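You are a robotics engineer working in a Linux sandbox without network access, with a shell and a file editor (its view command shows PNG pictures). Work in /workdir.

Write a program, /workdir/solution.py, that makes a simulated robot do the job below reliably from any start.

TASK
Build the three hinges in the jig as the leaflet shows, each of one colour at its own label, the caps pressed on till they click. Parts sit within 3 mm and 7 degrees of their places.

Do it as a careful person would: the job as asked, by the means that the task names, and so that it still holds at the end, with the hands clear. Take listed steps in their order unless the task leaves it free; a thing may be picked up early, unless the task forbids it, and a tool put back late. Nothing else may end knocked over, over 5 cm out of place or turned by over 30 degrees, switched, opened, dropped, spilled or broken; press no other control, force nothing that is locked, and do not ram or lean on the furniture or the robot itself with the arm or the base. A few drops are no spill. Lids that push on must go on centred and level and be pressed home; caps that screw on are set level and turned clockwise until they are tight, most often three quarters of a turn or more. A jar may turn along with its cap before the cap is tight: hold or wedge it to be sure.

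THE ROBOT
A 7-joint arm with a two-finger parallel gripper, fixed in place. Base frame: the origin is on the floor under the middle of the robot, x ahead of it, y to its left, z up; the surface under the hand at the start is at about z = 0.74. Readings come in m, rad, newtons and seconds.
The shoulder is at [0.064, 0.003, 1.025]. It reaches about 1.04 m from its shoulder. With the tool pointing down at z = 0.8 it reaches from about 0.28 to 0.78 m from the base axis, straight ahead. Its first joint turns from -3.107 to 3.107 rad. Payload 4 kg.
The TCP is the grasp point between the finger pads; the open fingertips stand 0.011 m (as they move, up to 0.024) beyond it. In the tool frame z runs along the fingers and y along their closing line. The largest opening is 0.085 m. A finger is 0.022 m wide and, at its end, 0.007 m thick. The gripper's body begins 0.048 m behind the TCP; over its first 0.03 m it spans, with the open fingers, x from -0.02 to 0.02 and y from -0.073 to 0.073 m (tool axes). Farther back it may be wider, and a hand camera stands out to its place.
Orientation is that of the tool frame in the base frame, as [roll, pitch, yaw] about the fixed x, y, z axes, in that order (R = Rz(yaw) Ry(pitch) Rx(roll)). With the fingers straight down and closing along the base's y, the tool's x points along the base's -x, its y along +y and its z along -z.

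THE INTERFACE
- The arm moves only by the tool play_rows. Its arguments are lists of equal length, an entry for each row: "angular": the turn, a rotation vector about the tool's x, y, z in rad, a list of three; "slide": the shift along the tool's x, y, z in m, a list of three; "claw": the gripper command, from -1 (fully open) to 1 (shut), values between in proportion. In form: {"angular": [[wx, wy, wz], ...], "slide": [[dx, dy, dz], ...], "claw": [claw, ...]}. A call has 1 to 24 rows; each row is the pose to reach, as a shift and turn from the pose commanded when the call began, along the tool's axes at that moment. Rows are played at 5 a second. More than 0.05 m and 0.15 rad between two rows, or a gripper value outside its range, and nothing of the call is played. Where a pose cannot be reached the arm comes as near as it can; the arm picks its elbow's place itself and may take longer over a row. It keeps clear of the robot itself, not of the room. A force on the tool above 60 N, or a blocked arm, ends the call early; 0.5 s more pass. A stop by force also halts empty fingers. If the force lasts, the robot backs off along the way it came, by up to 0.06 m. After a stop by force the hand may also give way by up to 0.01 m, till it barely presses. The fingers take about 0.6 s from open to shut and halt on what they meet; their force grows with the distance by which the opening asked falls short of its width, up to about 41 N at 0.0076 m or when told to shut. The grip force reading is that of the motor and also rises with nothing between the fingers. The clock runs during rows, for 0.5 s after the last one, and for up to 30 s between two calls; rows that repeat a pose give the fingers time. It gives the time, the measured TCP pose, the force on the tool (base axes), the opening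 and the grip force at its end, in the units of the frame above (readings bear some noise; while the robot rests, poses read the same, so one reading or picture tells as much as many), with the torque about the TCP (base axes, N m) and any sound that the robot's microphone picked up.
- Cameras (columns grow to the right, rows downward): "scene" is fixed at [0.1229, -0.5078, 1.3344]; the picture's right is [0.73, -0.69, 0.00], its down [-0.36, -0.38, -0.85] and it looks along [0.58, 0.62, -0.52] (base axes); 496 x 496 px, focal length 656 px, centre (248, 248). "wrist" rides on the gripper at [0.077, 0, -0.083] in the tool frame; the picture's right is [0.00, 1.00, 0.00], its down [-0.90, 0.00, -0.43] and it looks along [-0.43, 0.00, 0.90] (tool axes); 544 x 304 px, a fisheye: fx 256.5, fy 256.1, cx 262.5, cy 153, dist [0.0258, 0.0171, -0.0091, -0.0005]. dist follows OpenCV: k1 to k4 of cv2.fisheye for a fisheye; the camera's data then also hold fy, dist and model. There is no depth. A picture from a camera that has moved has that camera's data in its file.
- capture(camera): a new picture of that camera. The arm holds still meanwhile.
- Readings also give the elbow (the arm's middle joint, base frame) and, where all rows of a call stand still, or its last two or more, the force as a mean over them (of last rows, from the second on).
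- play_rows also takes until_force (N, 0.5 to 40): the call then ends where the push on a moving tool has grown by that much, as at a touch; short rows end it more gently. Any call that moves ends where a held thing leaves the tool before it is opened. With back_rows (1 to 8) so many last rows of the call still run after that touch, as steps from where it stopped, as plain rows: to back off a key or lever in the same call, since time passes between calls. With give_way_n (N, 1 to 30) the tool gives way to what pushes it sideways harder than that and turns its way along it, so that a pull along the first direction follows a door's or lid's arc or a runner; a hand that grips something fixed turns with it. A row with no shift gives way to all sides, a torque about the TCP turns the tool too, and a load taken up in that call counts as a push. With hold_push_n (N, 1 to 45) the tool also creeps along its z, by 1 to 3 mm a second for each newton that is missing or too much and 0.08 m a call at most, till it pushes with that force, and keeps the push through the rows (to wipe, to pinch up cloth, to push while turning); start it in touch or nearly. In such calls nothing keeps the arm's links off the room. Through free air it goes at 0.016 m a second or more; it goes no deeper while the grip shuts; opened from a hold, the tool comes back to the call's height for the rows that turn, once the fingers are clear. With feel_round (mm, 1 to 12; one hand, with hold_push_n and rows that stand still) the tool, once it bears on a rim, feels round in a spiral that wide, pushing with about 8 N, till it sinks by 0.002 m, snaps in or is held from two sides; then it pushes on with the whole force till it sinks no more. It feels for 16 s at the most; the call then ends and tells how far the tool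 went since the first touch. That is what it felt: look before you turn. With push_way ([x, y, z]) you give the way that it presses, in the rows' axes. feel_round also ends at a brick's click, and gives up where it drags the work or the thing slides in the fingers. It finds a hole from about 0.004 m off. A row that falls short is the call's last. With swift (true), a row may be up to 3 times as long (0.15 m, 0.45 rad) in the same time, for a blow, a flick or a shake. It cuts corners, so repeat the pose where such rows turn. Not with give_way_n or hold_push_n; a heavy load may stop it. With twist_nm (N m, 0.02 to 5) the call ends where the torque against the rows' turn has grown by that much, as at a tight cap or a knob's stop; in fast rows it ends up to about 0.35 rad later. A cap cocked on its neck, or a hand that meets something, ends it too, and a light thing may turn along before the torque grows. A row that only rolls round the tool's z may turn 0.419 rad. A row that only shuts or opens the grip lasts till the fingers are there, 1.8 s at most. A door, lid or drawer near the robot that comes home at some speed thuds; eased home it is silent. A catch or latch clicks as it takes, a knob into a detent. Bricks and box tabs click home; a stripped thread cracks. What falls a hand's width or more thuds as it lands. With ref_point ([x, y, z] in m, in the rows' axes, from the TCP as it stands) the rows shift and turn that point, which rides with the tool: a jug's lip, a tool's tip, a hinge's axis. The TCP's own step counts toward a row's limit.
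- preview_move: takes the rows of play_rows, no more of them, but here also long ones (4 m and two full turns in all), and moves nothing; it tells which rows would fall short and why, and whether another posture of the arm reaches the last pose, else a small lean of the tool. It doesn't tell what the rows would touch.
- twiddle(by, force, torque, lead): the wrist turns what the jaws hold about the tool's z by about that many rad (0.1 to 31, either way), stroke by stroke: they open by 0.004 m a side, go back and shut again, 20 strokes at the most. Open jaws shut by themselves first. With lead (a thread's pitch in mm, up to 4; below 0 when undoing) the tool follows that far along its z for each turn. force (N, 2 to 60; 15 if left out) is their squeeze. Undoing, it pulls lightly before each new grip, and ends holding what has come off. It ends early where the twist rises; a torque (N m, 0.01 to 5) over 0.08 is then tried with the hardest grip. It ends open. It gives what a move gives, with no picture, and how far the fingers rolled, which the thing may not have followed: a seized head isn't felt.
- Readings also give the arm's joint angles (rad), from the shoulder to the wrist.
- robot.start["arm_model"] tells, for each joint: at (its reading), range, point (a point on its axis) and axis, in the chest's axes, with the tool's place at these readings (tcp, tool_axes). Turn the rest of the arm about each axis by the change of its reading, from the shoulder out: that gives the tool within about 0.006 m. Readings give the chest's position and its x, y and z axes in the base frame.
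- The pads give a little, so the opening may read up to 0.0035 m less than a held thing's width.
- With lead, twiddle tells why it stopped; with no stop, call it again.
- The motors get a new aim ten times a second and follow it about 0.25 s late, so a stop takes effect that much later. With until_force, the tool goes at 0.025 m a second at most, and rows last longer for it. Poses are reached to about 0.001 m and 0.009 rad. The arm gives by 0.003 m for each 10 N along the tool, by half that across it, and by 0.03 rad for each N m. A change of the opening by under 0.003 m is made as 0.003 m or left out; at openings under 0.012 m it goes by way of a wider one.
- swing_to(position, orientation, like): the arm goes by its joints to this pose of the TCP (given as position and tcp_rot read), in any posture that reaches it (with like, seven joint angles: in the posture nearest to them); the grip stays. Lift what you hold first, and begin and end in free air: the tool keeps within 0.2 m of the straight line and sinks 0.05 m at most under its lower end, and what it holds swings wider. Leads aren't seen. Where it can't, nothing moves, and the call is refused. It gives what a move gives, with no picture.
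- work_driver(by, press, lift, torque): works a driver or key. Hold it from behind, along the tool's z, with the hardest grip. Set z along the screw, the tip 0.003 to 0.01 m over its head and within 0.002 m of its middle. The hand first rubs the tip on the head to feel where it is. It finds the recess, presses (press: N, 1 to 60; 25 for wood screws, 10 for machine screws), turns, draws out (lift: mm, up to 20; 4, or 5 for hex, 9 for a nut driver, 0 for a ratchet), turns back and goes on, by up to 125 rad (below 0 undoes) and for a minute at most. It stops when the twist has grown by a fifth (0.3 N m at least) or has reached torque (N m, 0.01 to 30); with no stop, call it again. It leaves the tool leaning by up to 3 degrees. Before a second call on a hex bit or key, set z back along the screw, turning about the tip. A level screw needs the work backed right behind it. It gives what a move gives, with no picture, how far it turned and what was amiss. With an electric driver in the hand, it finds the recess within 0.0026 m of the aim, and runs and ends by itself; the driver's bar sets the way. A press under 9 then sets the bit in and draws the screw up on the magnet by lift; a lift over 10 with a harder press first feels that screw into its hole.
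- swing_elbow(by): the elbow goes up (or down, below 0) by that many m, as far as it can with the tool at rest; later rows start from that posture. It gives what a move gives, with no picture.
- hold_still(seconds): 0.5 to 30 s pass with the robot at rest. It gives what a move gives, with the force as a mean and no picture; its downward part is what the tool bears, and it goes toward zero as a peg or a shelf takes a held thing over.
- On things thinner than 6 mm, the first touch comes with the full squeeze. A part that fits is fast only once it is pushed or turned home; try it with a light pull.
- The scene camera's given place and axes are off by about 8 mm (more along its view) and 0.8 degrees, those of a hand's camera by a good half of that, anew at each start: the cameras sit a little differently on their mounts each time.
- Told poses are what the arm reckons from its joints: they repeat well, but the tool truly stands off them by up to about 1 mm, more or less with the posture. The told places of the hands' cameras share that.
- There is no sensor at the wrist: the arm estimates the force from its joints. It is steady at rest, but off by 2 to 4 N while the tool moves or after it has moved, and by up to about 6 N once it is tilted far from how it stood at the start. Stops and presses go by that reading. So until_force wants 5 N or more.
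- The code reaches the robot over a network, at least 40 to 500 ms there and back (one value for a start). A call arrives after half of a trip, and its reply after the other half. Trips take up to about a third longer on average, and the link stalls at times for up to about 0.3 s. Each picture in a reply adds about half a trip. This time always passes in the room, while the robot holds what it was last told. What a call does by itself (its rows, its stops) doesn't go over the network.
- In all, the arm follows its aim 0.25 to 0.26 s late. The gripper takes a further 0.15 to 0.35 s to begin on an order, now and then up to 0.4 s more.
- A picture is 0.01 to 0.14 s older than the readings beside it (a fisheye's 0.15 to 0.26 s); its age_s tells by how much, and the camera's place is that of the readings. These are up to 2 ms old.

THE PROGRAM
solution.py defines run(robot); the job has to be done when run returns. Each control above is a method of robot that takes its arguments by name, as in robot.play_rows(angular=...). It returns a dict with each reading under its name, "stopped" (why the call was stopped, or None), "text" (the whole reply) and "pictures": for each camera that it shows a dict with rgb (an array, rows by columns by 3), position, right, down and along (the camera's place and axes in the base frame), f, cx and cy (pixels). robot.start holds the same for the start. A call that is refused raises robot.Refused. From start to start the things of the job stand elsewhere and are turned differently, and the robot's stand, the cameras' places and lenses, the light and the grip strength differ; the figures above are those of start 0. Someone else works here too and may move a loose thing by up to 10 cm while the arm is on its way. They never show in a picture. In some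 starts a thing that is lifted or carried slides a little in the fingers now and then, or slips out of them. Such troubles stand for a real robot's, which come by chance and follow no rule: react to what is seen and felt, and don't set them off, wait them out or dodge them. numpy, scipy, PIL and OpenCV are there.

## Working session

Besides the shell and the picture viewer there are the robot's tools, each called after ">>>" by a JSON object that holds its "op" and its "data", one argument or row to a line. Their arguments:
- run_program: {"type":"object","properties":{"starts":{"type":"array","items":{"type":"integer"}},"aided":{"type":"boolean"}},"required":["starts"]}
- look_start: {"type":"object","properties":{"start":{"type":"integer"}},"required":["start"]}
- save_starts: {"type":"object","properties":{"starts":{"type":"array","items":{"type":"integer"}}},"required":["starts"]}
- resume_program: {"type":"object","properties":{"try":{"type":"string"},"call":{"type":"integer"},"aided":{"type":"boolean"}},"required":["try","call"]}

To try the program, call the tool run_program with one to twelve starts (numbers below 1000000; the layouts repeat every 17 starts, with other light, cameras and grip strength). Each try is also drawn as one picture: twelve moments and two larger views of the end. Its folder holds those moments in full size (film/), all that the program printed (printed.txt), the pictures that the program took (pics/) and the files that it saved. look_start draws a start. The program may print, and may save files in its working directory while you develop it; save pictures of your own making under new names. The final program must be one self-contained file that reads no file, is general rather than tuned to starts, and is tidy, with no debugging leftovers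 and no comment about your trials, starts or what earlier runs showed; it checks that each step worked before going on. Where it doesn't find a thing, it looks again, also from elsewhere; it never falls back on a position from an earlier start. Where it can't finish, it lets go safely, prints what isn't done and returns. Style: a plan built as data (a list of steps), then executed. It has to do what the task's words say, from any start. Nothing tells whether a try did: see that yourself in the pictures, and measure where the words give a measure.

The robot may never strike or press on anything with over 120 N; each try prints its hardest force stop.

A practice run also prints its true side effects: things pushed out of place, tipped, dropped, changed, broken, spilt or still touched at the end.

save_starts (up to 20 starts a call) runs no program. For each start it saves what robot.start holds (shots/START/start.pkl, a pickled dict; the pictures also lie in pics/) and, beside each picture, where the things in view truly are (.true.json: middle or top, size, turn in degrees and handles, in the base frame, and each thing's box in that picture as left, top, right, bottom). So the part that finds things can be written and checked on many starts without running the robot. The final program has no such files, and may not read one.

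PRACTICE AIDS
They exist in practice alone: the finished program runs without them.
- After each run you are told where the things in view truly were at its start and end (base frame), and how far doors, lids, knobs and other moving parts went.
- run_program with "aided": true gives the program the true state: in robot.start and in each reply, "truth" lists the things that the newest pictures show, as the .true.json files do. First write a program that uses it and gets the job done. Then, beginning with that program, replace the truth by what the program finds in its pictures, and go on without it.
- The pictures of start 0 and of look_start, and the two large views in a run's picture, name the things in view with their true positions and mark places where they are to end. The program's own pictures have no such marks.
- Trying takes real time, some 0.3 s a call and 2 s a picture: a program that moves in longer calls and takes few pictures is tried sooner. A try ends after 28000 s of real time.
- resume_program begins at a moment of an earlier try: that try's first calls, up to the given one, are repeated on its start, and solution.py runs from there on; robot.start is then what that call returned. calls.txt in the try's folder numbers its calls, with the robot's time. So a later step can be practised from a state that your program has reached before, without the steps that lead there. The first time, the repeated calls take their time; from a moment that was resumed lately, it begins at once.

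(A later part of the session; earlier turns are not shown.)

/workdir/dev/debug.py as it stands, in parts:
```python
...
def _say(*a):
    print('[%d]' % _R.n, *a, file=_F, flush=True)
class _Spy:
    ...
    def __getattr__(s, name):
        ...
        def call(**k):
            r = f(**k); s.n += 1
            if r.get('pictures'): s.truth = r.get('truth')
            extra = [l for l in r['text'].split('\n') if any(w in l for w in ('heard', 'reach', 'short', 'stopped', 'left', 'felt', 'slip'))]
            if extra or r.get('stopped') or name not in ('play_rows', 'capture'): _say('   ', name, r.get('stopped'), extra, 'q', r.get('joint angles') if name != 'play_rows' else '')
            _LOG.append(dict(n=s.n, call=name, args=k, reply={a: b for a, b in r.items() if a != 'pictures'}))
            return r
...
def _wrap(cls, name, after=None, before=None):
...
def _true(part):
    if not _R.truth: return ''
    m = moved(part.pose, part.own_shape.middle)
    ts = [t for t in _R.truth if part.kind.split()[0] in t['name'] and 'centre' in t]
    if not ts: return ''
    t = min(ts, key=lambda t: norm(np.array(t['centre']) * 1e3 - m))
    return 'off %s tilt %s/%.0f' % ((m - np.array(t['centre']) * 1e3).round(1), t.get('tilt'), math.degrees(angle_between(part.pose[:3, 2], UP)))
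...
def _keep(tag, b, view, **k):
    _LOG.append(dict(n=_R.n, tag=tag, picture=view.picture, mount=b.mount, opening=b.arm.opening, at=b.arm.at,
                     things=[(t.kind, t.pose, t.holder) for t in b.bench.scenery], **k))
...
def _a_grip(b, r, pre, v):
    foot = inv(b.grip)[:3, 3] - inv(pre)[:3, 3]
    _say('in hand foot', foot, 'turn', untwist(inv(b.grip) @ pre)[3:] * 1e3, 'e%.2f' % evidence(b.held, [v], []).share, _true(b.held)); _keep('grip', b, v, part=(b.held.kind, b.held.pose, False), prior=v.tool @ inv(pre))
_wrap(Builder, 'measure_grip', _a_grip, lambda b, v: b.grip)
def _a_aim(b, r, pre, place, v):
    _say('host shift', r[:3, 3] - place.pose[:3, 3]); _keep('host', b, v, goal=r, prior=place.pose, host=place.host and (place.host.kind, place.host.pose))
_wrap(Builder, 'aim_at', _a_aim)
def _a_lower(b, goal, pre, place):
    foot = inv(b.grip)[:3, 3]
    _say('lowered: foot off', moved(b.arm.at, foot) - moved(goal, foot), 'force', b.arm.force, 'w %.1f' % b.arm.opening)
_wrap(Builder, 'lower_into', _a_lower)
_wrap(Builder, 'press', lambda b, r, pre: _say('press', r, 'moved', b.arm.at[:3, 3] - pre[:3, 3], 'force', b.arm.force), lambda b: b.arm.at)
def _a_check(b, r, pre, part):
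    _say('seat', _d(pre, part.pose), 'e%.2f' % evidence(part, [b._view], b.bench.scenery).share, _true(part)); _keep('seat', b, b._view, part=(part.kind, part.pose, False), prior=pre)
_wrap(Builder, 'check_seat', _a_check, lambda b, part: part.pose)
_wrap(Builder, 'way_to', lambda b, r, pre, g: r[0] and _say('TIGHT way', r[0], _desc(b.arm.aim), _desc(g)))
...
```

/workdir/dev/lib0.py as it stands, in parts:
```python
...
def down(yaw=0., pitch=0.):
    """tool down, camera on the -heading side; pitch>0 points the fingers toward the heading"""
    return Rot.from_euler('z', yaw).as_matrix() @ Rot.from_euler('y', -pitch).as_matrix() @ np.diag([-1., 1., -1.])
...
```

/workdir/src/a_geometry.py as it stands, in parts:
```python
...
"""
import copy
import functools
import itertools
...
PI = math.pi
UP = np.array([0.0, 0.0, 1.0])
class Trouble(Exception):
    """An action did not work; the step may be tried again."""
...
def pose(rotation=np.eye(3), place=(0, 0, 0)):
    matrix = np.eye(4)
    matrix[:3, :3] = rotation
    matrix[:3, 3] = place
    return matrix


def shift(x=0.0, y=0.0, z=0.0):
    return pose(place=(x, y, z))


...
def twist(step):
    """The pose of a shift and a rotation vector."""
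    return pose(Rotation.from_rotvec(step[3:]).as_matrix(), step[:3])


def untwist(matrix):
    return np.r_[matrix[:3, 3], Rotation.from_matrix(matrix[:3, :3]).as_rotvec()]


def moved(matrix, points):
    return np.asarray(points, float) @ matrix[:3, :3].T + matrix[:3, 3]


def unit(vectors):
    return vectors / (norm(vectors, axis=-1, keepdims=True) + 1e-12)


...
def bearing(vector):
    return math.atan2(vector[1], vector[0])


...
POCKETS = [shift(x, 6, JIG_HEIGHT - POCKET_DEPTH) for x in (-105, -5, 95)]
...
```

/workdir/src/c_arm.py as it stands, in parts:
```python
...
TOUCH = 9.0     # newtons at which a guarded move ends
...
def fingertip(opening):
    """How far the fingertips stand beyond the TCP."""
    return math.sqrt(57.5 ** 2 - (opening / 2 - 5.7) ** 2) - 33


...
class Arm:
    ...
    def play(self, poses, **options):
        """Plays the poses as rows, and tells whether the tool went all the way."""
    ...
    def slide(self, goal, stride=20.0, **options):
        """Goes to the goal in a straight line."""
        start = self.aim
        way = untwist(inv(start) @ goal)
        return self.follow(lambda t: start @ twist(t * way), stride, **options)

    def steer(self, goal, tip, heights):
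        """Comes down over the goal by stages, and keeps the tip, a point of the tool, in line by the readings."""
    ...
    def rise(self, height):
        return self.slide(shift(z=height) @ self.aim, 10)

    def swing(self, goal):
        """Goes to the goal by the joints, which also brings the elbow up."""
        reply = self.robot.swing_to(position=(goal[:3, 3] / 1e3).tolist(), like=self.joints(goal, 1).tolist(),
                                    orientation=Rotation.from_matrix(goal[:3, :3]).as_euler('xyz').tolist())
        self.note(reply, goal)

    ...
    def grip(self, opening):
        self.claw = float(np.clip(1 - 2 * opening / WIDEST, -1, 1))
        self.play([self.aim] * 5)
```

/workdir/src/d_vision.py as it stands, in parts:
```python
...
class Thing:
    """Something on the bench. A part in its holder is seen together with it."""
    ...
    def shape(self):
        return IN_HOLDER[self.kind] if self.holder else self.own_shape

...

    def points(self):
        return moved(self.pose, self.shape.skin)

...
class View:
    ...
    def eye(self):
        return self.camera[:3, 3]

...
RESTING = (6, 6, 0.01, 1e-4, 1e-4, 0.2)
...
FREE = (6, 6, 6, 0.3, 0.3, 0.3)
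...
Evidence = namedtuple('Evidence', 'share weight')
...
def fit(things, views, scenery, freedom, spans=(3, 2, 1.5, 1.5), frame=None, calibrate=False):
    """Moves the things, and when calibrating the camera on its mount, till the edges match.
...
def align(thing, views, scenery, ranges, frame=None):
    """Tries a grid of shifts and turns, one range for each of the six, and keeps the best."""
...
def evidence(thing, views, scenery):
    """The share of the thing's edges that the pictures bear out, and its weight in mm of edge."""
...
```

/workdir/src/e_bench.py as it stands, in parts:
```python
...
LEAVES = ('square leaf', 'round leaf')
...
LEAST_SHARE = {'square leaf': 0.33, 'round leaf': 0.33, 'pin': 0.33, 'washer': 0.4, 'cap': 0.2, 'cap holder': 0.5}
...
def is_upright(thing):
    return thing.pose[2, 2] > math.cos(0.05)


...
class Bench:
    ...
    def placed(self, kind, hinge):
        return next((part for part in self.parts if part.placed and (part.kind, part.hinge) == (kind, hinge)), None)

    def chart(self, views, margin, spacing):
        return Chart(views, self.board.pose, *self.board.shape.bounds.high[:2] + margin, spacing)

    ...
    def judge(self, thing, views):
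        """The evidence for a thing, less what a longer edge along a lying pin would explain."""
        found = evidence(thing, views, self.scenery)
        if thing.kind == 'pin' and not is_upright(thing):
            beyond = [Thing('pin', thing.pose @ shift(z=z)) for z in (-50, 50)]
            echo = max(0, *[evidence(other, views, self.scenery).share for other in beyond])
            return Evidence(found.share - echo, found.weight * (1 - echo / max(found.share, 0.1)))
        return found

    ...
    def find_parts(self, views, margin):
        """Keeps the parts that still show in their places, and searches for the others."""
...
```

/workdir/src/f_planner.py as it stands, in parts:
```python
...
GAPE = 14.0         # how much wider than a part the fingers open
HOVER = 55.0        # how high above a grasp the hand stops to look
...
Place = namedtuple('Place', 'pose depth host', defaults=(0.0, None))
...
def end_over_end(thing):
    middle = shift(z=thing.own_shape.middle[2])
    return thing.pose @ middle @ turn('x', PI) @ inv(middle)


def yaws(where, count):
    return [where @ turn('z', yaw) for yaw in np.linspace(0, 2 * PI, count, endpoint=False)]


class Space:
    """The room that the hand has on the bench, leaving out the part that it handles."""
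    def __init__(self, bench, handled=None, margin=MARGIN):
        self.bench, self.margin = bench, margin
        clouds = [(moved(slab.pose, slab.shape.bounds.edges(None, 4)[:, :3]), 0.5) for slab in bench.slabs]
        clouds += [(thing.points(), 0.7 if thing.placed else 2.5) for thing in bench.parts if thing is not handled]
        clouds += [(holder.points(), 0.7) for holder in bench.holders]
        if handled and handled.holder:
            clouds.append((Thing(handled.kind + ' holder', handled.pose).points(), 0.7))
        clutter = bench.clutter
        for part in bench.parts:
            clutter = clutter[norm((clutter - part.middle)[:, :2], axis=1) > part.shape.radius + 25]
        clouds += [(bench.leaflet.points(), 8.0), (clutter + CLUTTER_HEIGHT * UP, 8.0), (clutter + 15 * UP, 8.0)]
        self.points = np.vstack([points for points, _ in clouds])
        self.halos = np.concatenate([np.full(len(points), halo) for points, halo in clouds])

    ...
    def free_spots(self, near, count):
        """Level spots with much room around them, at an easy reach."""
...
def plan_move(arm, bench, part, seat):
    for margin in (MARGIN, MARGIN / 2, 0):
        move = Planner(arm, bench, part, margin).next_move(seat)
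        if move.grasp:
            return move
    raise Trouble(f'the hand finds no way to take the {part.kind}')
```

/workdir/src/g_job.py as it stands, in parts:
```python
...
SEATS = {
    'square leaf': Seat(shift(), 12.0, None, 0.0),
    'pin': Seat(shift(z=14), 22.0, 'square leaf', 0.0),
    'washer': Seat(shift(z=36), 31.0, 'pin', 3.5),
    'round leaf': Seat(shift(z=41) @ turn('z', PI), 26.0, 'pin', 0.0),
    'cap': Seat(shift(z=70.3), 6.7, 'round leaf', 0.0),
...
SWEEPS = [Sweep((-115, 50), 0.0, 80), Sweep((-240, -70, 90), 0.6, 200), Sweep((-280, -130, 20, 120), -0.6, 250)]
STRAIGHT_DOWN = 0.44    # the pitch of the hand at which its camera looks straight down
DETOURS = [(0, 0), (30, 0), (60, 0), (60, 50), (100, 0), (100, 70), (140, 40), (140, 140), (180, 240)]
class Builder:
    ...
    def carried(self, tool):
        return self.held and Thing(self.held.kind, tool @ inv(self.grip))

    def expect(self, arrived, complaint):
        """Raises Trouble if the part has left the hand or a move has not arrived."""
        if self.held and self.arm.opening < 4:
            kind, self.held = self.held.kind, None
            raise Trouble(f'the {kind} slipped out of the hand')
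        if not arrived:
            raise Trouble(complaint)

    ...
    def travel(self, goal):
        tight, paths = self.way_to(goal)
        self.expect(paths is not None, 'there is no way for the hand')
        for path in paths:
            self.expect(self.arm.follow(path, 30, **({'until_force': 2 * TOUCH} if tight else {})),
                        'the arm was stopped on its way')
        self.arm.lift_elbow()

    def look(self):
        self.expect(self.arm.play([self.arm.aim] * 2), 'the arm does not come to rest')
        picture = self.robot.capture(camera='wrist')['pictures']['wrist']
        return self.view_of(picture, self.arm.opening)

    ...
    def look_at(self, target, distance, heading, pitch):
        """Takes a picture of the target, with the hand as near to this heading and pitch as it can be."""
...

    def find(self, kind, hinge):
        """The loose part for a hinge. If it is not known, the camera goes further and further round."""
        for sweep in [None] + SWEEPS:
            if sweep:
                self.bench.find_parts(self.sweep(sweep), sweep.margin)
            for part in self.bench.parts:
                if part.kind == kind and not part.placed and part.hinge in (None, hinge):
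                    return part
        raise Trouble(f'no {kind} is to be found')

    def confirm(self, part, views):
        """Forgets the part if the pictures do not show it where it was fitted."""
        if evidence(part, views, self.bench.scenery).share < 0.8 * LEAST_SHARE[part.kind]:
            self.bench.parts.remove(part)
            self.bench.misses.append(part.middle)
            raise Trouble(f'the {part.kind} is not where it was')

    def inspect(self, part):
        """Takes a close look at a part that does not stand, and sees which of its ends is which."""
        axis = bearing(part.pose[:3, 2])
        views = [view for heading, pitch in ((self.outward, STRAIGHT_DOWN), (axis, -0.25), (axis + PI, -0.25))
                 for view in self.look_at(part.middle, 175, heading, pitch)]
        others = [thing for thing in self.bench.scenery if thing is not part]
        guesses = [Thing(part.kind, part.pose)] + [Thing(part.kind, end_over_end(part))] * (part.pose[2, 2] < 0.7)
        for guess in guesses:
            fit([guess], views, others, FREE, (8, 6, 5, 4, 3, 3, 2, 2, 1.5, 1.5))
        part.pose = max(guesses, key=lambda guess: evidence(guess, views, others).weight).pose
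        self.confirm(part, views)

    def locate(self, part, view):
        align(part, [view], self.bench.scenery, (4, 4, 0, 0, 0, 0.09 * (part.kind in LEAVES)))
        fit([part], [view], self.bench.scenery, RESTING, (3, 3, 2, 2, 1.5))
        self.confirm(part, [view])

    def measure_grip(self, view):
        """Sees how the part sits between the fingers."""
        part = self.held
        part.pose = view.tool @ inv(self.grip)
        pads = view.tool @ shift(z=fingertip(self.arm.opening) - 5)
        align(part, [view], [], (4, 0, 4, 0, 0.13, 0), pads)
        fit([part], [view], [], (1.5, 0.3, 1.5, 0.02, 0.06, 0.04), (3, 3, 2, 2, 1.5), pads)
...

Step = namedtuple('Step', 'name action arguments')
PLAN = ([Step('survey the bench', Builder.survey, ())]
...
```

```bash
cd /workdir; python - <<'EOF'
p='/workdir/src/g_job.py';s=open(p).read()
i=s.index("    def find(self, kind, hinge):");j=s.index("Step = namedtuple")
s=s[:i]+'''    def find(self, kind, hinge):
        """The loose part for a hinge. If it is not known, the camera goes further and further round."""
        for sweep in [None] + SWEEPS:
            if sweep:
                self.bench.find_parts(self.sweep(sweep), sweep.margin)
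            loose = [part for part in self.bench.parts if part.kind == kind and not part.placed and part.hinge in (None, hinge)]
            if loose:
                return min(loose, key=lambda part: part.hinge is None)
        raise Trouble(f'no {kind} is to be found')

    def confirm(self, part, views):
        if self.bench.judge(part, views).share < 0.8 * LEAST_SHARE[part.kind]:
            self.bench.forget(part)
            raise Trouble(f'the {part.kind} is not where it should be')

    def inspect(self, part):
        """Takes a close look at a part that does not stand, and sees which of its ends is which."""
        axis = bearing(part.pose[:3, 2])
        views = [view for heading, pitch in ((self.outward, STRAIGHT_DOWN), (axis, -0.25), (axis + PI, -0.25))
                 for view in self.look_at(part.middle, 175, heading, pitch)]
        others = [thing for thing in self.bench.scenery if thing is not part]
        guesses = [Thing(part.kind, part.pose)]
        if part.pose[2, 2] < 0.7:
            guesses.append(Thing(part.kind, end_over_end(part)))
        for guess in guesses:
            fit([guess], views, others, FREE, (8, 6, 5, 4, 3, 3, 2, 2, 1.5, 1.5))
        part.pose = max(guesses, key=lambda guess: evidence(guess, views, others).weight).pose
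        self.confirm(part, views)

    def locate(self, part, view):
        align(part, [view], self.bench.scenery, (4, 4, 0, 0, 0, 0.09 * (part.kind in LEAVES)))
        fit([part], [view], self.bench.scenery, RESTING, (3, 3, 2, 2, 1.5))
        self.confirm(part, [view])

    def measure_grip(self, view):
        """Sees how the part sits between the fingers: nearly as it was taken, unless it has slipped."""
        kept, slipped = self.carried(view.tool), self.carried(view.tool)
        pads = view.tool @ shift(z=fingertip(self.arm.opening) - 5)
        pivot = 0.18 * (kept.shape.radius > 20)      # the tilt of a short part does not show
        align(slipped, [view], [], (0, 0, 9, 0, pivot, 0), pads)
        fit([slipped], [view], [], (0.5, 0.4, 3, 0.005, 0.006 + pivot / 2, 0.02), (3, 2, 2, 1.5), pads)
        slip = untwist(inv(pads) @ slipped.pose @ inv(kept.pose) @ pads)
        fit([kept], [view], [], (0.6, 0.4, 0.2, 0.005, 0.006, 0.02), (3, 2, 2, 1.5), pads)
        has_slipped = ((abs(slip[2]) > 1.3 or abs(slip[4]) > 0.04)
                       and evidence(slipped, [view], []).share > evidence(kept, [view], []).share - 0.05)
        self.grip = inv((slipped if has_slipped else kept).pose) @ view.tool

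    def aim_at(self, place, view):
        """The place, shifted to where the picture shows the mouth or the tip of its host."""
        if place.host is None:
            return place.pose
        host, others = copy.copy(place.host), [thing for thing in self.bench.scenery if thing is not place.host]
        mouth, lean = place.pose @ shift(z=place.depth), 0.02 if host.placed else 1e-4
        fit([host], [view], others, (1.5, 1.5, 0.01, lean, lean, 0.02), (4, 3, 2, 1.5), mouth)
        return shift(*moved(host.pose @ inv(place.host.pose), mouth[:3, 3]) - mouth[:3, 3]) @ place.pose

    def is_seated(self, part, seat):
        """Looks whether a part that has been let go is down on its seat and faces the right way."""
        view, scenery = self.look(), self.bench.scenery
        upright, base = part.pose, shift(*part.pose[:3, 3])
        align(part, [view], scenery, (0, 0, 6, 0, 0, 0.18 * (part.kind in LEAVES)), base)
        fit([part], [view], scenery, (0.4, 0.4, 1, 0.02, 0.02, 0.05), (3, 2, 2, 1.5), base)
        error = untwist(inv(upright) @ part.pose)
        self.confirm(part, [view])
        if error[2] < 2.5 and abs(error[5]) < TRUE_ENOUGH:
            part.pose = shift(z=-error[2]) @ part.pose
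            return True
        return False

    # ------------------------------------------------ handling parts

    def take_hold(self, part, grasp):
        arm = self.arm
        self.travel(shift(z=HOVER) @ part.pose @ grasp.grip)
        arm.grip(grasp.width + GAPE)
        view = self.look()
        self.locate(part, view)

        goal = part.pose @ grasp.grip @ inv(view.tool) @ arm.at
        arm.steer(goal, fingertip(grasp.width) * UP, (HOVER - 10, 12, 4, 0))
        if norm(arm.at[:3, 3] - goal[:3, 3]) < 3:
            arm.grip(0)
        if abs(arm.opening - grasp.width) > 4:
            self.bench.forget(part)
            raise Trouble(f'the fingers did not get hold of the {part.kind}')
        off_goal = (inv(goal) @ arm.at)[:3, 3]
        self.held, self.grip = part, grasp.grip @ shift(*off_goal * (1, 0, 1))      # the pads centre it along y

    def pick(self, part, move):
        part.pose = move.start
        self.take_hold(part, move.grasp)
        self.bench.remove(part)
        self.expect(self.arm.rise(HOVER), f'the {part.kind} does not come free')

    def lower_into(self, place):
        """Brings the held part over its place, aims by a picture, and slides it down."""
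        arm = self.arm
        for _ in range(3):
            tool = place.pose @ self.grip
            aside = unit(tool[:3, 0] * (1, 1, 0)) * -14 + unit(tool[:3, 1] * (1, 1, 0)) * 10
            self.travel(shift(*aside + (place.depth + 18) * UP) @ tool)
            view = self.look()
            self.measure_grip(view)
            goal = self.aim_at(place, view) @ self.grip @ inv(view.tool) @ arm.at
            foot = inv(self.grip)[:3, 3]

            def is_in():
                return moved(arm.at, foot)[2] - moved(goal, foot)[2] < max(0.55 * place.depth, 3)

            if arm.steer(goal, foot, place.depth + np.array([14, 9, 5, 2])):
                arm.slide(shift(z=-place.depth - 3) @ arm.aim, 5, until_force=TOUCH)
            if not is_in():
                self.expect(True, '')
                if not place.host:
                    return
                arm.feel_way_in()
            if is_in():
                return
            self.expect(arm.rise(12), f'the {self.held.kind} is stuck')
        raise Trouble(f'the {self.held.kind} does not go in')

    def press(self):
        """Presses the held cap down, if the hand is upright enough for that, and tells whether it clicked."""
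        return self.arm.opening > 4 and self.arm.at[2, 2] < -math.cos(0.47) and self.arm.press_till_click()

    def let_go(self):
        self.held = None
        self.arm.grip(max(self.arm.opening, 8) + GAPE)
        self.arm.rise(HOVER)

    def seat(self, kind, hinge):
        seat = SEATS[kind]
        host = self.bench.placed(seat.host, hinge) if seat.host else self.bench.jig
        where = shift(z=seat.drop) @ self.bench.jig.pose @ POCKETS[hinge] @ seat.pose
        if seat.host:
            where[:2, 3] = moved(host.pose, host.shape.bounds.high[2] * UP)[:2]
        return Place(where, seat.depth - seat.drop, host)

    def mount_part(self, kind, hinge):
        """Puts a part on its hinge, by way of set-downs where it needs another grip."""
        seat = self.seat(kind, hinge)
        for _ in range(5):
            part = self.find(kind, hinge)
            part.hinge = hinge
            if not is_upright(part):
                self.inspect(part)
            move = plan_move(self.arm, self.bench, part, seat)
            self.pick(part, move)
            self.lower_into(move.place)
            on_hinge = move.place.host is seat.host
            clicked = on_hinge and kind == 'cap' and self.press()
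            self.let_go()
            self.bench.add(part, shift(z=-SEATS[kind].drop * on_hinge) @ move.place.pose, move.place.host)
            if clicked or on_hinge and kind != 'cap' and self.is_seated(part, seat):
                part.placed = True
                return
        raise Trouble(f'the {kind} could not be brought home')

    def set_down(self):
        """Lowers what the hand holds on a free spot, as it hangs."""
        arm, lowest = self.arm, self.carried(self.arm.aim).points()[:, 2].min()
        spot, = Space(self.bench).free_spots(arm.aim[:3, 3], 1)
        over = shift(z=arm.aim[2, 3] - lowest + 30) @ pose(arm.aim[:3, :3])
        self.travel(min((where @ over for where in yaws(spot, 24)), key=arm.strain))
        arm.slide(shift(z=-33) @ arm.aim, 5, until_force=TOUCH)

    def recover(self):
        """Empties the hand and gets it clear of the bench."""
        if self.held:
            with contextlib.suppress(Trouble):
                self.set_down()
        self.let_go()

    def withdraw(self):
        self.travel(self.home)


'''+s[j:]
s=s.replace('''        if self.held and self.arm.opening < 4:''','''        if self.held and not arrived:
            self.arm.rest()
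        if self.held and self.arm.opening < 4:''')
s=s.replace("self.expect(self.arm.play([self.arm.aim] * 2), 'the arm does not come to rest')","self.expect(self.arm.rest(), 'the arm does not come to rest')")
s=s.replace("STRAIGHT_DOWN = 0.44 ","TRUE_ENOUGH = 0.06      # how far a leaf may be turned from its place\nSTRAIGHT_DOWN = 0.44 ")
open(p,'w').write(s)

p='/workdir/src/c_arm.py';s=open(p).read()
s=s.replace('''    def swing(self, goal):''','''    def rest(self):
        return self.play([self.aim] * 2)

    def feel_way_in(self):
        """Lets what the hand holds feel round on a rim till it sinks in, then takes the load off."""
        self.play([self.aim] * 5, hold_push_n=9, feel_round=4, push_way=(-self.aim[2, :3]).tolist())
        self.slide(shift(z=-6) @ self.aim, 3, until_force=5)

    def press_till_click(self):
        """Pushes down harder and harder, holding the hand in line as the arm bends, and eases off again."""
        start, unloaded, sent = self.at, self.force[2], np.eye(4)
        clicked = False
        while not clicked and self.force[2] - unloaded < 45 and norm(sent[:3, 3]) < 70:
            error = untwist(inv(self.at) @ shift(z=self.at[2, 3] - start[2, 3]) @ start)
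            step = twist(0.6 * error - np.r_[2.5 * self.at[2, :3], 0, 0, 0])
            went = self.play([self.aim @ step] * 2)
            clicked, sent = 'snap' in self.reply['text'], sent @ step
            if not went:
                return clicked
        self.slide(self.aim @ inv(sent), 5)
        return clicked

    def swing(self, goal):''')
open(p,'w').write(s)

p='/workdir/src/e_bench.py';s=open(p).read()
s=s.replace('''    def chart(self, views''','''    def remove(self, part):
        """The part is taken away; its holder stays."""
        self.parts.remove(part)
        if part.holder:
            self.holders.append(part.bare_holder())
        part.holder = False

    def add(self, part, where, host):
        part.pose, part.holder = where, host in self.holders
        self.parts.append(part)
        if part.holder:
            self.holders.remove(host)

    def forget(self, part):
        self.parts.remove(part)
        self.misses.append(part.middle)

    def chart(self, views''')
s=s.replace('''        """The evidence for a thing, less what a longer edge along a lying pin would explain."""
        found = evidence(thing, views, self.scenery)
''','''        """The evidence for a thing, less what an empty holder or a long straight edge would explain."""
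        found = evidence(thing, views, self.scenery)
        if thing.holder:
            bare = evidence(thing.bare_holder(), views, [other for other in self.scenery if other is not thing])
            if bare.share > 0.6 and bare.weight > found.weight:
                return Evidence(0.0, 0.0)
''')
s=s.replace("thing.kind == 'pin' and not is_upright(thing)","thing.kind == 'pin' and abs(thing.pose[2, 2]) < 0.5")
open(p,'w').write(s)
p='/workdir/src/d_vision.py';s=open(p).read()
s=s.replace('''    def points(self):''','''    def bare_holder(self):
        return Thing(self.kind + ' holder', self.pose)

    def points(self):''')
open(p,'w').write(s)
p='/workdir/src/f_planner.py';s=open(p).read()
s=s.replace("Thing(handled.kind + ' holder', handled.pose).points()","handled.bare_holder().points()")
open(p,'w').write(s)
p='/workdir/src/a_geometry.py';s=open(p).read()
s=s.replace("import copy\n","import contextlib\nimport copy\n");open(p,'w').write(s)

p='/workdir/dev/debug.py';s=open(p).read()
s=s.replace("evidence(b.held, [v], []).share, _true(b.held)); _keep('grip', b, v, part=(b.held.kind, b.held.pose, False)","evidence(b.carried(v.tool), [v], []).share, _true(b.carried(v.tool))); _keep('grip', b, v, part=(b.held.kind, v.tool @ inv(b.grip), False)")
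s=s.replace("""    _say('host shift', r[:3, 3] - place.pose[:3, 3]);""","""    b._goal = r @ b.grip @ inv(v.tool) @ b.arm.at; _say('host shift', r[:3, 3] - place.pose[:3, 3]);""")
s=s.replace("def _a_lower(b, goal, pre, place):\n","def _a_lower(b, goal, pre, place):\n    goal = b._goal\n")
s=s.replace("""_wrap(Builder, 'press', lambda b, r, pre: _say('press', r, 'moved', b.arm.at[:3, 3] - pre[:3, 3], 'force', b.arm.force), lambda b: b.arm.at)""",
"""_wrap(Builder, 'press', lambda b, r, pre: _say('press', r, 'moved', b.arm.at[:3, 3] - pre[0][:3, 3], 'peak', max([o['reply']['force'][2] for o in _LOG if 'reply' in o and o['n'] > pre[1]] or [0]), 'force', b.arm.force), lambda b: (b.arm.at, _R.n))
_wrap(Arm, 'feel_way_in', lambda a, r, pre: _say('FEEL', a.at[:3, 3] - pre[:3, 3], a.force), lambda a: a.at)""")
s=s.replace("def _a_check(b, r, pre, part):\n    _say('seat',","def _a_check(b, r, pre, part, seat):\n    _say('seat', r,")
s=s.replace("_wrap(Builder, 'check_seat', _a_check, lambda b, part: part.pose)","_wrap(Builder, 'is_seated', _a_check, lambda b, part, seat: part.pose)")
s=s.replace("if extra or r.get('stopped') or name not in ('play_rows', 'capture'): _say('   ', name, r.get('stopped'), extra, 'q', r.get('joint angles') if name != 'play_rows' else '')",
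"if (extra or r.get('stopped')) and name != 'swing_elbow': _say('   ', name, [e[:110] for e in extra] or r.get('stopped'))")
open(p,'w').write(s)
EOF
bash dev/build.sh dev/debug.py; python -c "import solution"
```

```text
(no output)
```

>>> {"op": "run_program", "data": {
  "starts": [4,5,13,16],
  "aided": true
}}

```text
start 4: the program ran to its end; ended at 989 s after 563 calls; force stops 0; side effects: none; picture: runs/013_start4/film.png
truly, at the start (base frame, m): hinge jig middle [0.369, -0.621, 0.761], turned -120.0 degrees; square hinge leaf middle [0.541, -0.356, 0.768], turned 164.0 degrees; hinge pin middle [0.446, -0.389, 0.776], turned -135.0 degrees; bearing washer middle [0.352, -0.482, 0.761], turned -135.0 degrees; round hinge leaf middle [0.305, -0.859, 0.746], turned -128.0 degrees; square hinge leaf middle [0.476, -0.31, 0.768], turned -3.0 degrees; hinge pin middle [0.416, -0.419, 0.776], turned -135.0 degrees; bearing washer middle [0.318, -0.516, 0.761], turned -135.0 degrees; round hinge leaf middle [0.14, -0.784, 0.768], turned -135.0 degrees; square hinge leaf middle [0.634, -0.377, 0.768], turned 133.0 degrees; hinge pin middle [0.386, -0.448, 0.776], turned -135.0 degrees; bearing washer middle [0.284, -0.55, 0.761], turned -135.0 degrees; round hinge leaf middle [0.098, -0.662, 0.768], turned 71.0 degrees; hinge cap middle [0.22, -0.614, 0.762], turned -135.0 degrees; hinge cap middle [0.179, -0.697, 0.759], turned -130.0 degrees; hinge cap middle [0.25, -0.584, 0.762], turned -135.0 degrees
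truly, at the end (base frame, m): hinge jig middle [0.369, -0.621, 0.761], turned -120.0 degrees; square hinge leaf middle [0.418, -0.549, 0.778], turned -119.0 degrees; hinge pin middle [0.377, -0.619, 0.8], turned -105.0 degrees; bearing washer middle [0.326, -0.706, 0.798], turned 150.0 degrees; round hinge leaf middle [0.305, -0.859, 0.746], turned -128.0 degrees; square hinge leaf middle [0.368, -0.635, 0.778], turned -120.0 degrees; hinge pin middle [0.327, -0.706, 0.8], turned 21.0 degrees; bearing washer middle [0.427, -0.533, 0.798], turned -132.0 degrees; round hinge leaf middle [0.14, -0.784, 0.768], turned -135.0 degrees; square hinge leaf middle [0.317, -0.721, 0.778], turned -121.0 degrees; hinge pin middle [0.427, -0.533, 0.8], turned -91.0 degrees; bearing washer middle [0.377, -0.619, 0.798], turned -122.0 degrees; round hinge leaf middle [0.098, -0.662, 0.768], turned 71.0 degrees; hinge cap middle [0.22, -0.614, 0.762], turned -135.0 degrees; hinge cap middle [0.178, -0.697, 0.759], turned -128.0 degrees; hinge cap middle [0.25, -0.584, 0.762], turned -135.0 degrees
put the pin on hinge 3: the pin is not where it should be
put the round leaf on hinge 1: the hand finds no way to take the round leaf
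put the round leaf on hinge 1: the hand finds no way to take the round leaf
put the round leaf on hinge 1: the hand finds no way to take the round leaf
Not done: put the round leaf on hinge 1; put the round leaf on hinge 2; put the round leaf on hinge 3; put the cap on hinge 1; put the cap on hinge 2; put the cap on hinge 3

start 5: the program ran to its end; ended at 657 s after 397 calls; force stops 0; side effects: none; picture: runs/013_start5/film.png
truly, at the start (base frame, m): hinge jig middle [0.556, 0.465, 0.761], turned 145.0 degrees; square hinge leaf middle [0.369, 0.641, 0.768], turned -86.0 degrees; hinge pin middle [0.389, 0.516, 0.776], turned -45.0 degrees; bearing washer middle [0.482, 0.423, 0.761], turned -45.0 degrees; round hinge leaf middle [0.872, 0.273, 0.768], turned 67.0 degrees; square hinge leaf middle [0.325, 0.443, 0.746], turned -63.0 degrees; hinge pin middle [0.418, 0.487, 0.776], turned -45.0 degrees; bearing washer middle [0.516, 0.389, 0.761], turned -45.0 degrees; round hinge leaf middle [0.779, 0.273, 0.768], turned 118.0 degrees; square hinge leaf middle [0.419, 0.688, 0.768], turned 53.0 degrees; hinge pin middle [0.448, 0.457, 0.776], turned -45.0 degrees; bearing washer middle [0.55, 0.355, 0.761], turned -45.0 degrees; round hinge leaf middle [0.703, 0.112, 0.768], turned -31.0 degrees; hinge cap middle [0.614, 0.291, 0.762], turned -45.0 degrees; hinge cap middle [0.696, 0.261, 0.759], turned -42.0 degrees; hinge cap middle [0.584, 0.321, 0.762], turned -45.0 degrees
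truly, at the end (base frame, m): hinge jig middle [0.556, 0.466, 0.761], turned 145.0 degrees; square hinge leaf middle [0.623, 0.412, 0.778], turned 145.0 degrees; hinge pin middle [0.654, 0.385, 0.776], turned 122.0 degrees; bearing washer middle [0.482, 0.423, 0.761], turned -45.0 degrees; round hinge leaf middle [0.872, 0.273, 0.768], turned 67.0 degrees; square hinge leaf middle [0.542, 0.468, 0.778], turned 145.0 degrees; hinge pin middle [0.556, 0.458, 0.8], turned -64.0 degrees; bearing washer middle [0.516, 0.389, 0.761], turned -45.0 degrees; round hinge leaf middle [0.779, 0.273, 0.768], turned 118.0 degrees; square hinge leaf middle [0.459, 0.525, 0.778], turned 146.0 degrees; hinge pin middle [0.638, 0.401, 0.8], turned -98.0 degrees; bearing washer middle [0.55, 0.355, 0.761], turned -45.0 degrees; round hinge leaf middle [0.703, 0.112, 0.768], turned -31.0 degrees; hinge cap middle [0.614, 0.291, 0.762], turned -45.0 degrees; hinge cap middle [0.696, 0.261, 0.759], turned -42.0 degrees; hinge cap middle [0.584, 0.321, 0.762], turned -45.0 degrees
put the pin on hinge 1: the pin is not where it should be
put the pin on hinge 3: the fingers did not get hold of the pin
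put the pin on hinge 3: the fingers did not get hold of the pin
put the pin on hinge 3: the fingers did not get hold of the pin
Not done: put the pin on hinge 3; put the washer on hinge 1; put the washer on hinge 2; put the washer on hinge 3; put the round leaf on hinge 1; put the round leaf on hinge 2; put the round leaf on hinge 3; put the cap on hinge 1; put the cap on hinge 2; put the cap on hinge 3

start 13: the program ran to its end; ended at 436 s after 251 calls; force stops 0; side effects: none; picture: runs/013_start13/film.png
truly, at the start (base frame, m): hinge jig middle [0.69, -0.07, 0.761], turned -90.0 degrees; square hinge leaf middle [0.673, 0.204, 0.768], turned -28.0 degrees; hinge pin middle [0.59, 0.09, 0.776], turned -90.0 degrees; bearing washer middle [0.59, -0.042, 0.761], turned -90.0 degrees; round hinge leaf middle [0.785, -0.365, 0.768], turned 72.0 degrees; square hinge leaf middle [0.508, 0.159, 0.765], turned -178.0 degrees; hinge pin middle [0.59, 0.048, 0.776], turned -90.0 degrees; bearing washer middle [0.59, -0.09, 0.761], turned -90.0 degrees; round hinge leaf middle [0.708, -0.412, 0.768], turned 21.0 degrees; square hinge leaf middle [0.764, 0.221, 0.768], turned 130.0 degrees; hinge pin middle [0.59, 0.006, 0.776], turned -90.0 degrees; bearing washer middle [0.59, -0.138, 0.761], turned -90.0 degrees; round hinge leaf middle [0.563, -0.406, 0.768], turned -112.0 degrees; hinge cap middle [0.59, -0.229, 0.762], turned -90.0 degrees; hinge cap middle [0.59, -0.272, 0.762], turned -90.0 degrees; hinge cap middle [0.59, -0.186, 0.762], turned -90.0 degrees
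truly, at the end (base frame, m): hinge jig middle [0.69, -0.07, 0.761], turned -90.0 degrees; square hinge leaf middle [0.696, 0.017, 0.778], turned -90.0 degrees; hinge pin middle [0.59, 0.09, 0.776], turned -90.0 degrees; bearing washer middle [0.59, -0.042, 0.761], turned -90.0 degrees; round hinge leaf middle [0.785, -0.365, 0.768], turned 72.0 degrees; square hinge leaf middle [0.696, -0.083, 0.778], turned -90.0 degrees; hinge pin middle [0.59, 0.048, 0.776], turned -90.0 degrees; bearing washer middle [0.59, -0.09, 0.761], turned -90.0 degrees; round hinge leaf middle [0.708, -0.412, 0.768], turned 21.0 degrees; square hinge leaf middle [0.441, -0.3, 0.758], turned -32.0 degrees; hinge pin middle [0.59, 0.006, 0.776], turned -90.0 degrees; bearing washer middle [0.59, -0.138, 0.761], turned -90.0 degrees; round hinge leaf middle [0.563, -0.406, 0.768], turned -112.0 degrees; hinge cap middle [0.59, -0.229, 0.762], turned -90.0 degrees; hinge cap middle [0.59, -0.272, 0.762], turned -90.0 degrees; hinge cap middle [0.59, -0.186, 0.762], turned -90.0 degrees
put the square leaf on hinge 3: the square leaf does not go in
put the square leaf on hinge 3: the fingers did not get hold of the square leaf
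put the square leaf on hinge 3: the fingers did not get hold of the square leaf
Not done: put the square leaf on hinge 3; put the pin on hinge 1; put the pin on hinge 2; put the pin on hinge 3; put the washer on hinge 1; put the washer on hinge 2; put the washer on hinge 3; put the round leaf on hinge 1; put the round leaf on hinge 2; put the round leaf on hinge 3; put the cap on hinge 1; put the cap on hinge 2; put the cap on hinge 3

start 16: the program ran to its end; ended at 1001 s after 660 calls; force stops 1, the hardest at 60 N; side effects: none; picture: runs/013_start16/film.png
truly, at the start (base frame, m): hinge jig middle [0.668, 0.006, 0.761], turned -70.0 degrees; square hinge leaf middle [0.576, 0.259, 0.768], turned 109.0 degrees; hinge pin middle [0.54, 0.19, 0.776], turned -90.0 degrees; bearing washer middle [0.54, 0.058, 0.761], turned -90.0 degrees; round hinge leaf middle [0.692, -0.23, 0.768], turned 82.0 degrees; square hinge leaf middle [0.466, 0.26, 0.752], turned 19.0 degrees; hinge pin middle [0.54, 0.148, 0.776], turned -90.0 degrees; bearing washer middle [0.54, 0.01, 0.761], turned -90.0 degrees; round hinge leaf middle [0.661, -0.332, 0.768], turned 165.0 degrees; square hinge leaf middle [0.691, 0.276, 0.768], turned -11.0 degrees; hinge pin middle [0.54, 0.106, 0.776], turned -90.0 degrees; bearing washer middle [0.54, -0.038, 0.761], turned -90.0 degrees; round hinge leaf middle [0.501, -0.267, 0.768], turned 113.0 degrees; hinge cap middle [0.54, -0.129, 0.762], turned -90.0 degrees; hinge cap middle [0.563, -0.207, 0.759], turned 19.0 degrees; hinge cap middle [0.54, -0.086, 0.762], turned -90.0 degrees
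truly, at the end (base frame, m): hinge jig middle [0.668, 0.006, 0.761], turned -70.0 degrees; square hinge leaf middle [0.644, 0.09, 0.778], turned -70.0 degrees; bearing washer middle [0.706, -0.081, 0.798], turned -100.0 degrees; round hinge leaf middle [0.632, 0.122, 0.819], turned 110.0 degrees; square hinge leaf middle [0.678, -0.004, 0.778], turned -70.0 degrees; bearing washer middle [0.672, 0.013, 0.798], turned -85.0 degrees; round hinge leaf middle [0.667, 0.029, 0.819], turned 110.0 degrees; square hinge leaf middle [0.713, -0.098, 0.778], turned -69.0 degrees; bearing washer middle [0.637, 0.107, 0.798], turned -38.0 degrees; round hinge leaf middle [0.701, -0.066, 0.819], turned 111.0 degrees; hinge cap middle [0.637, 0.108, 0.842], turned -24.0 degrees; hinge cap middle [0.555, -0.207, 0.759], turned 135.0 degrees; hinge cap middle [0.54, -0.086, 0.762], turned -90.0 degrees; yellow cloth middle [0.619, -0.502, 0.758], its own corners [[0.552, -0.436, 0.741], [0.516, -0.521, 0.761], [0.719, -0.531, 0.743], [0.654, -0.4, 0.741]], 34% lying open
put the square leaf on hinge 2: the square leaf slipped out of the hand
put the square leaf on hinge 2: the hand finds no way to take the square leaf
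put the round leaf on hinge 1: the round leaf slipped out of the hand
put the cap on hinge 2: the fingers did not get hold of the cap
put the cap on hinge 2: the hand finds no way to take the cap
put the cap on hinge 2: the hand finds no way to take the cap
Not done: put the cap on hinge 2; put the cap on hinge 3
```

```bash
cd /workdir && ls && wc -l src/*.py dev/*.py && ls runs | tail -20
```

```text
dev
pics
runs
shots
solution.py
src
start0
tmp
   297 src/a_geometry.py
   162 src/c_arm.py
   293 src/d_vision.py
   222 src/e_bench.py
   225 src/f_planner.py
   340 src/g_job.py
    21 dev/b1.py
    10 dev/b2.py
    15 dev/b3.py
    88 dev/debug.py
    15 dev/g2.py
    18 dev/g3.py
    12 dev/lg.py
    56 dev/lib0.py
    23 dev/m1.py
    11 dev/m2.py
  1539 dev/main.py
   140 dev/meas.py
    21 dev/p1.py
    16 dev/p2.py
    13 dev/p3.py
     8 dev/show.py
    35 dev/t1.py
    60 dev/t2.py
    23 dev/util.py
    24 dev/v1.py
    50 dev/v2.py
    14 dev/v3.py
    41 dev/v4.py
    20 dev/v5.py
    14 dev/v6.py
    42 dev/v7.py
     8 dev/x1.py
    19 dev/x2.py
  3895 total
009_start9
010_start17
010_start21
010_start22
010_start23
010_start24
010_start25
010_start26
010_start28
010_start29
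010_start30
010_start31
010_start33
011_start11
011_start9
012_start9
013_start13
013_start16
013_start4
013_start5
```

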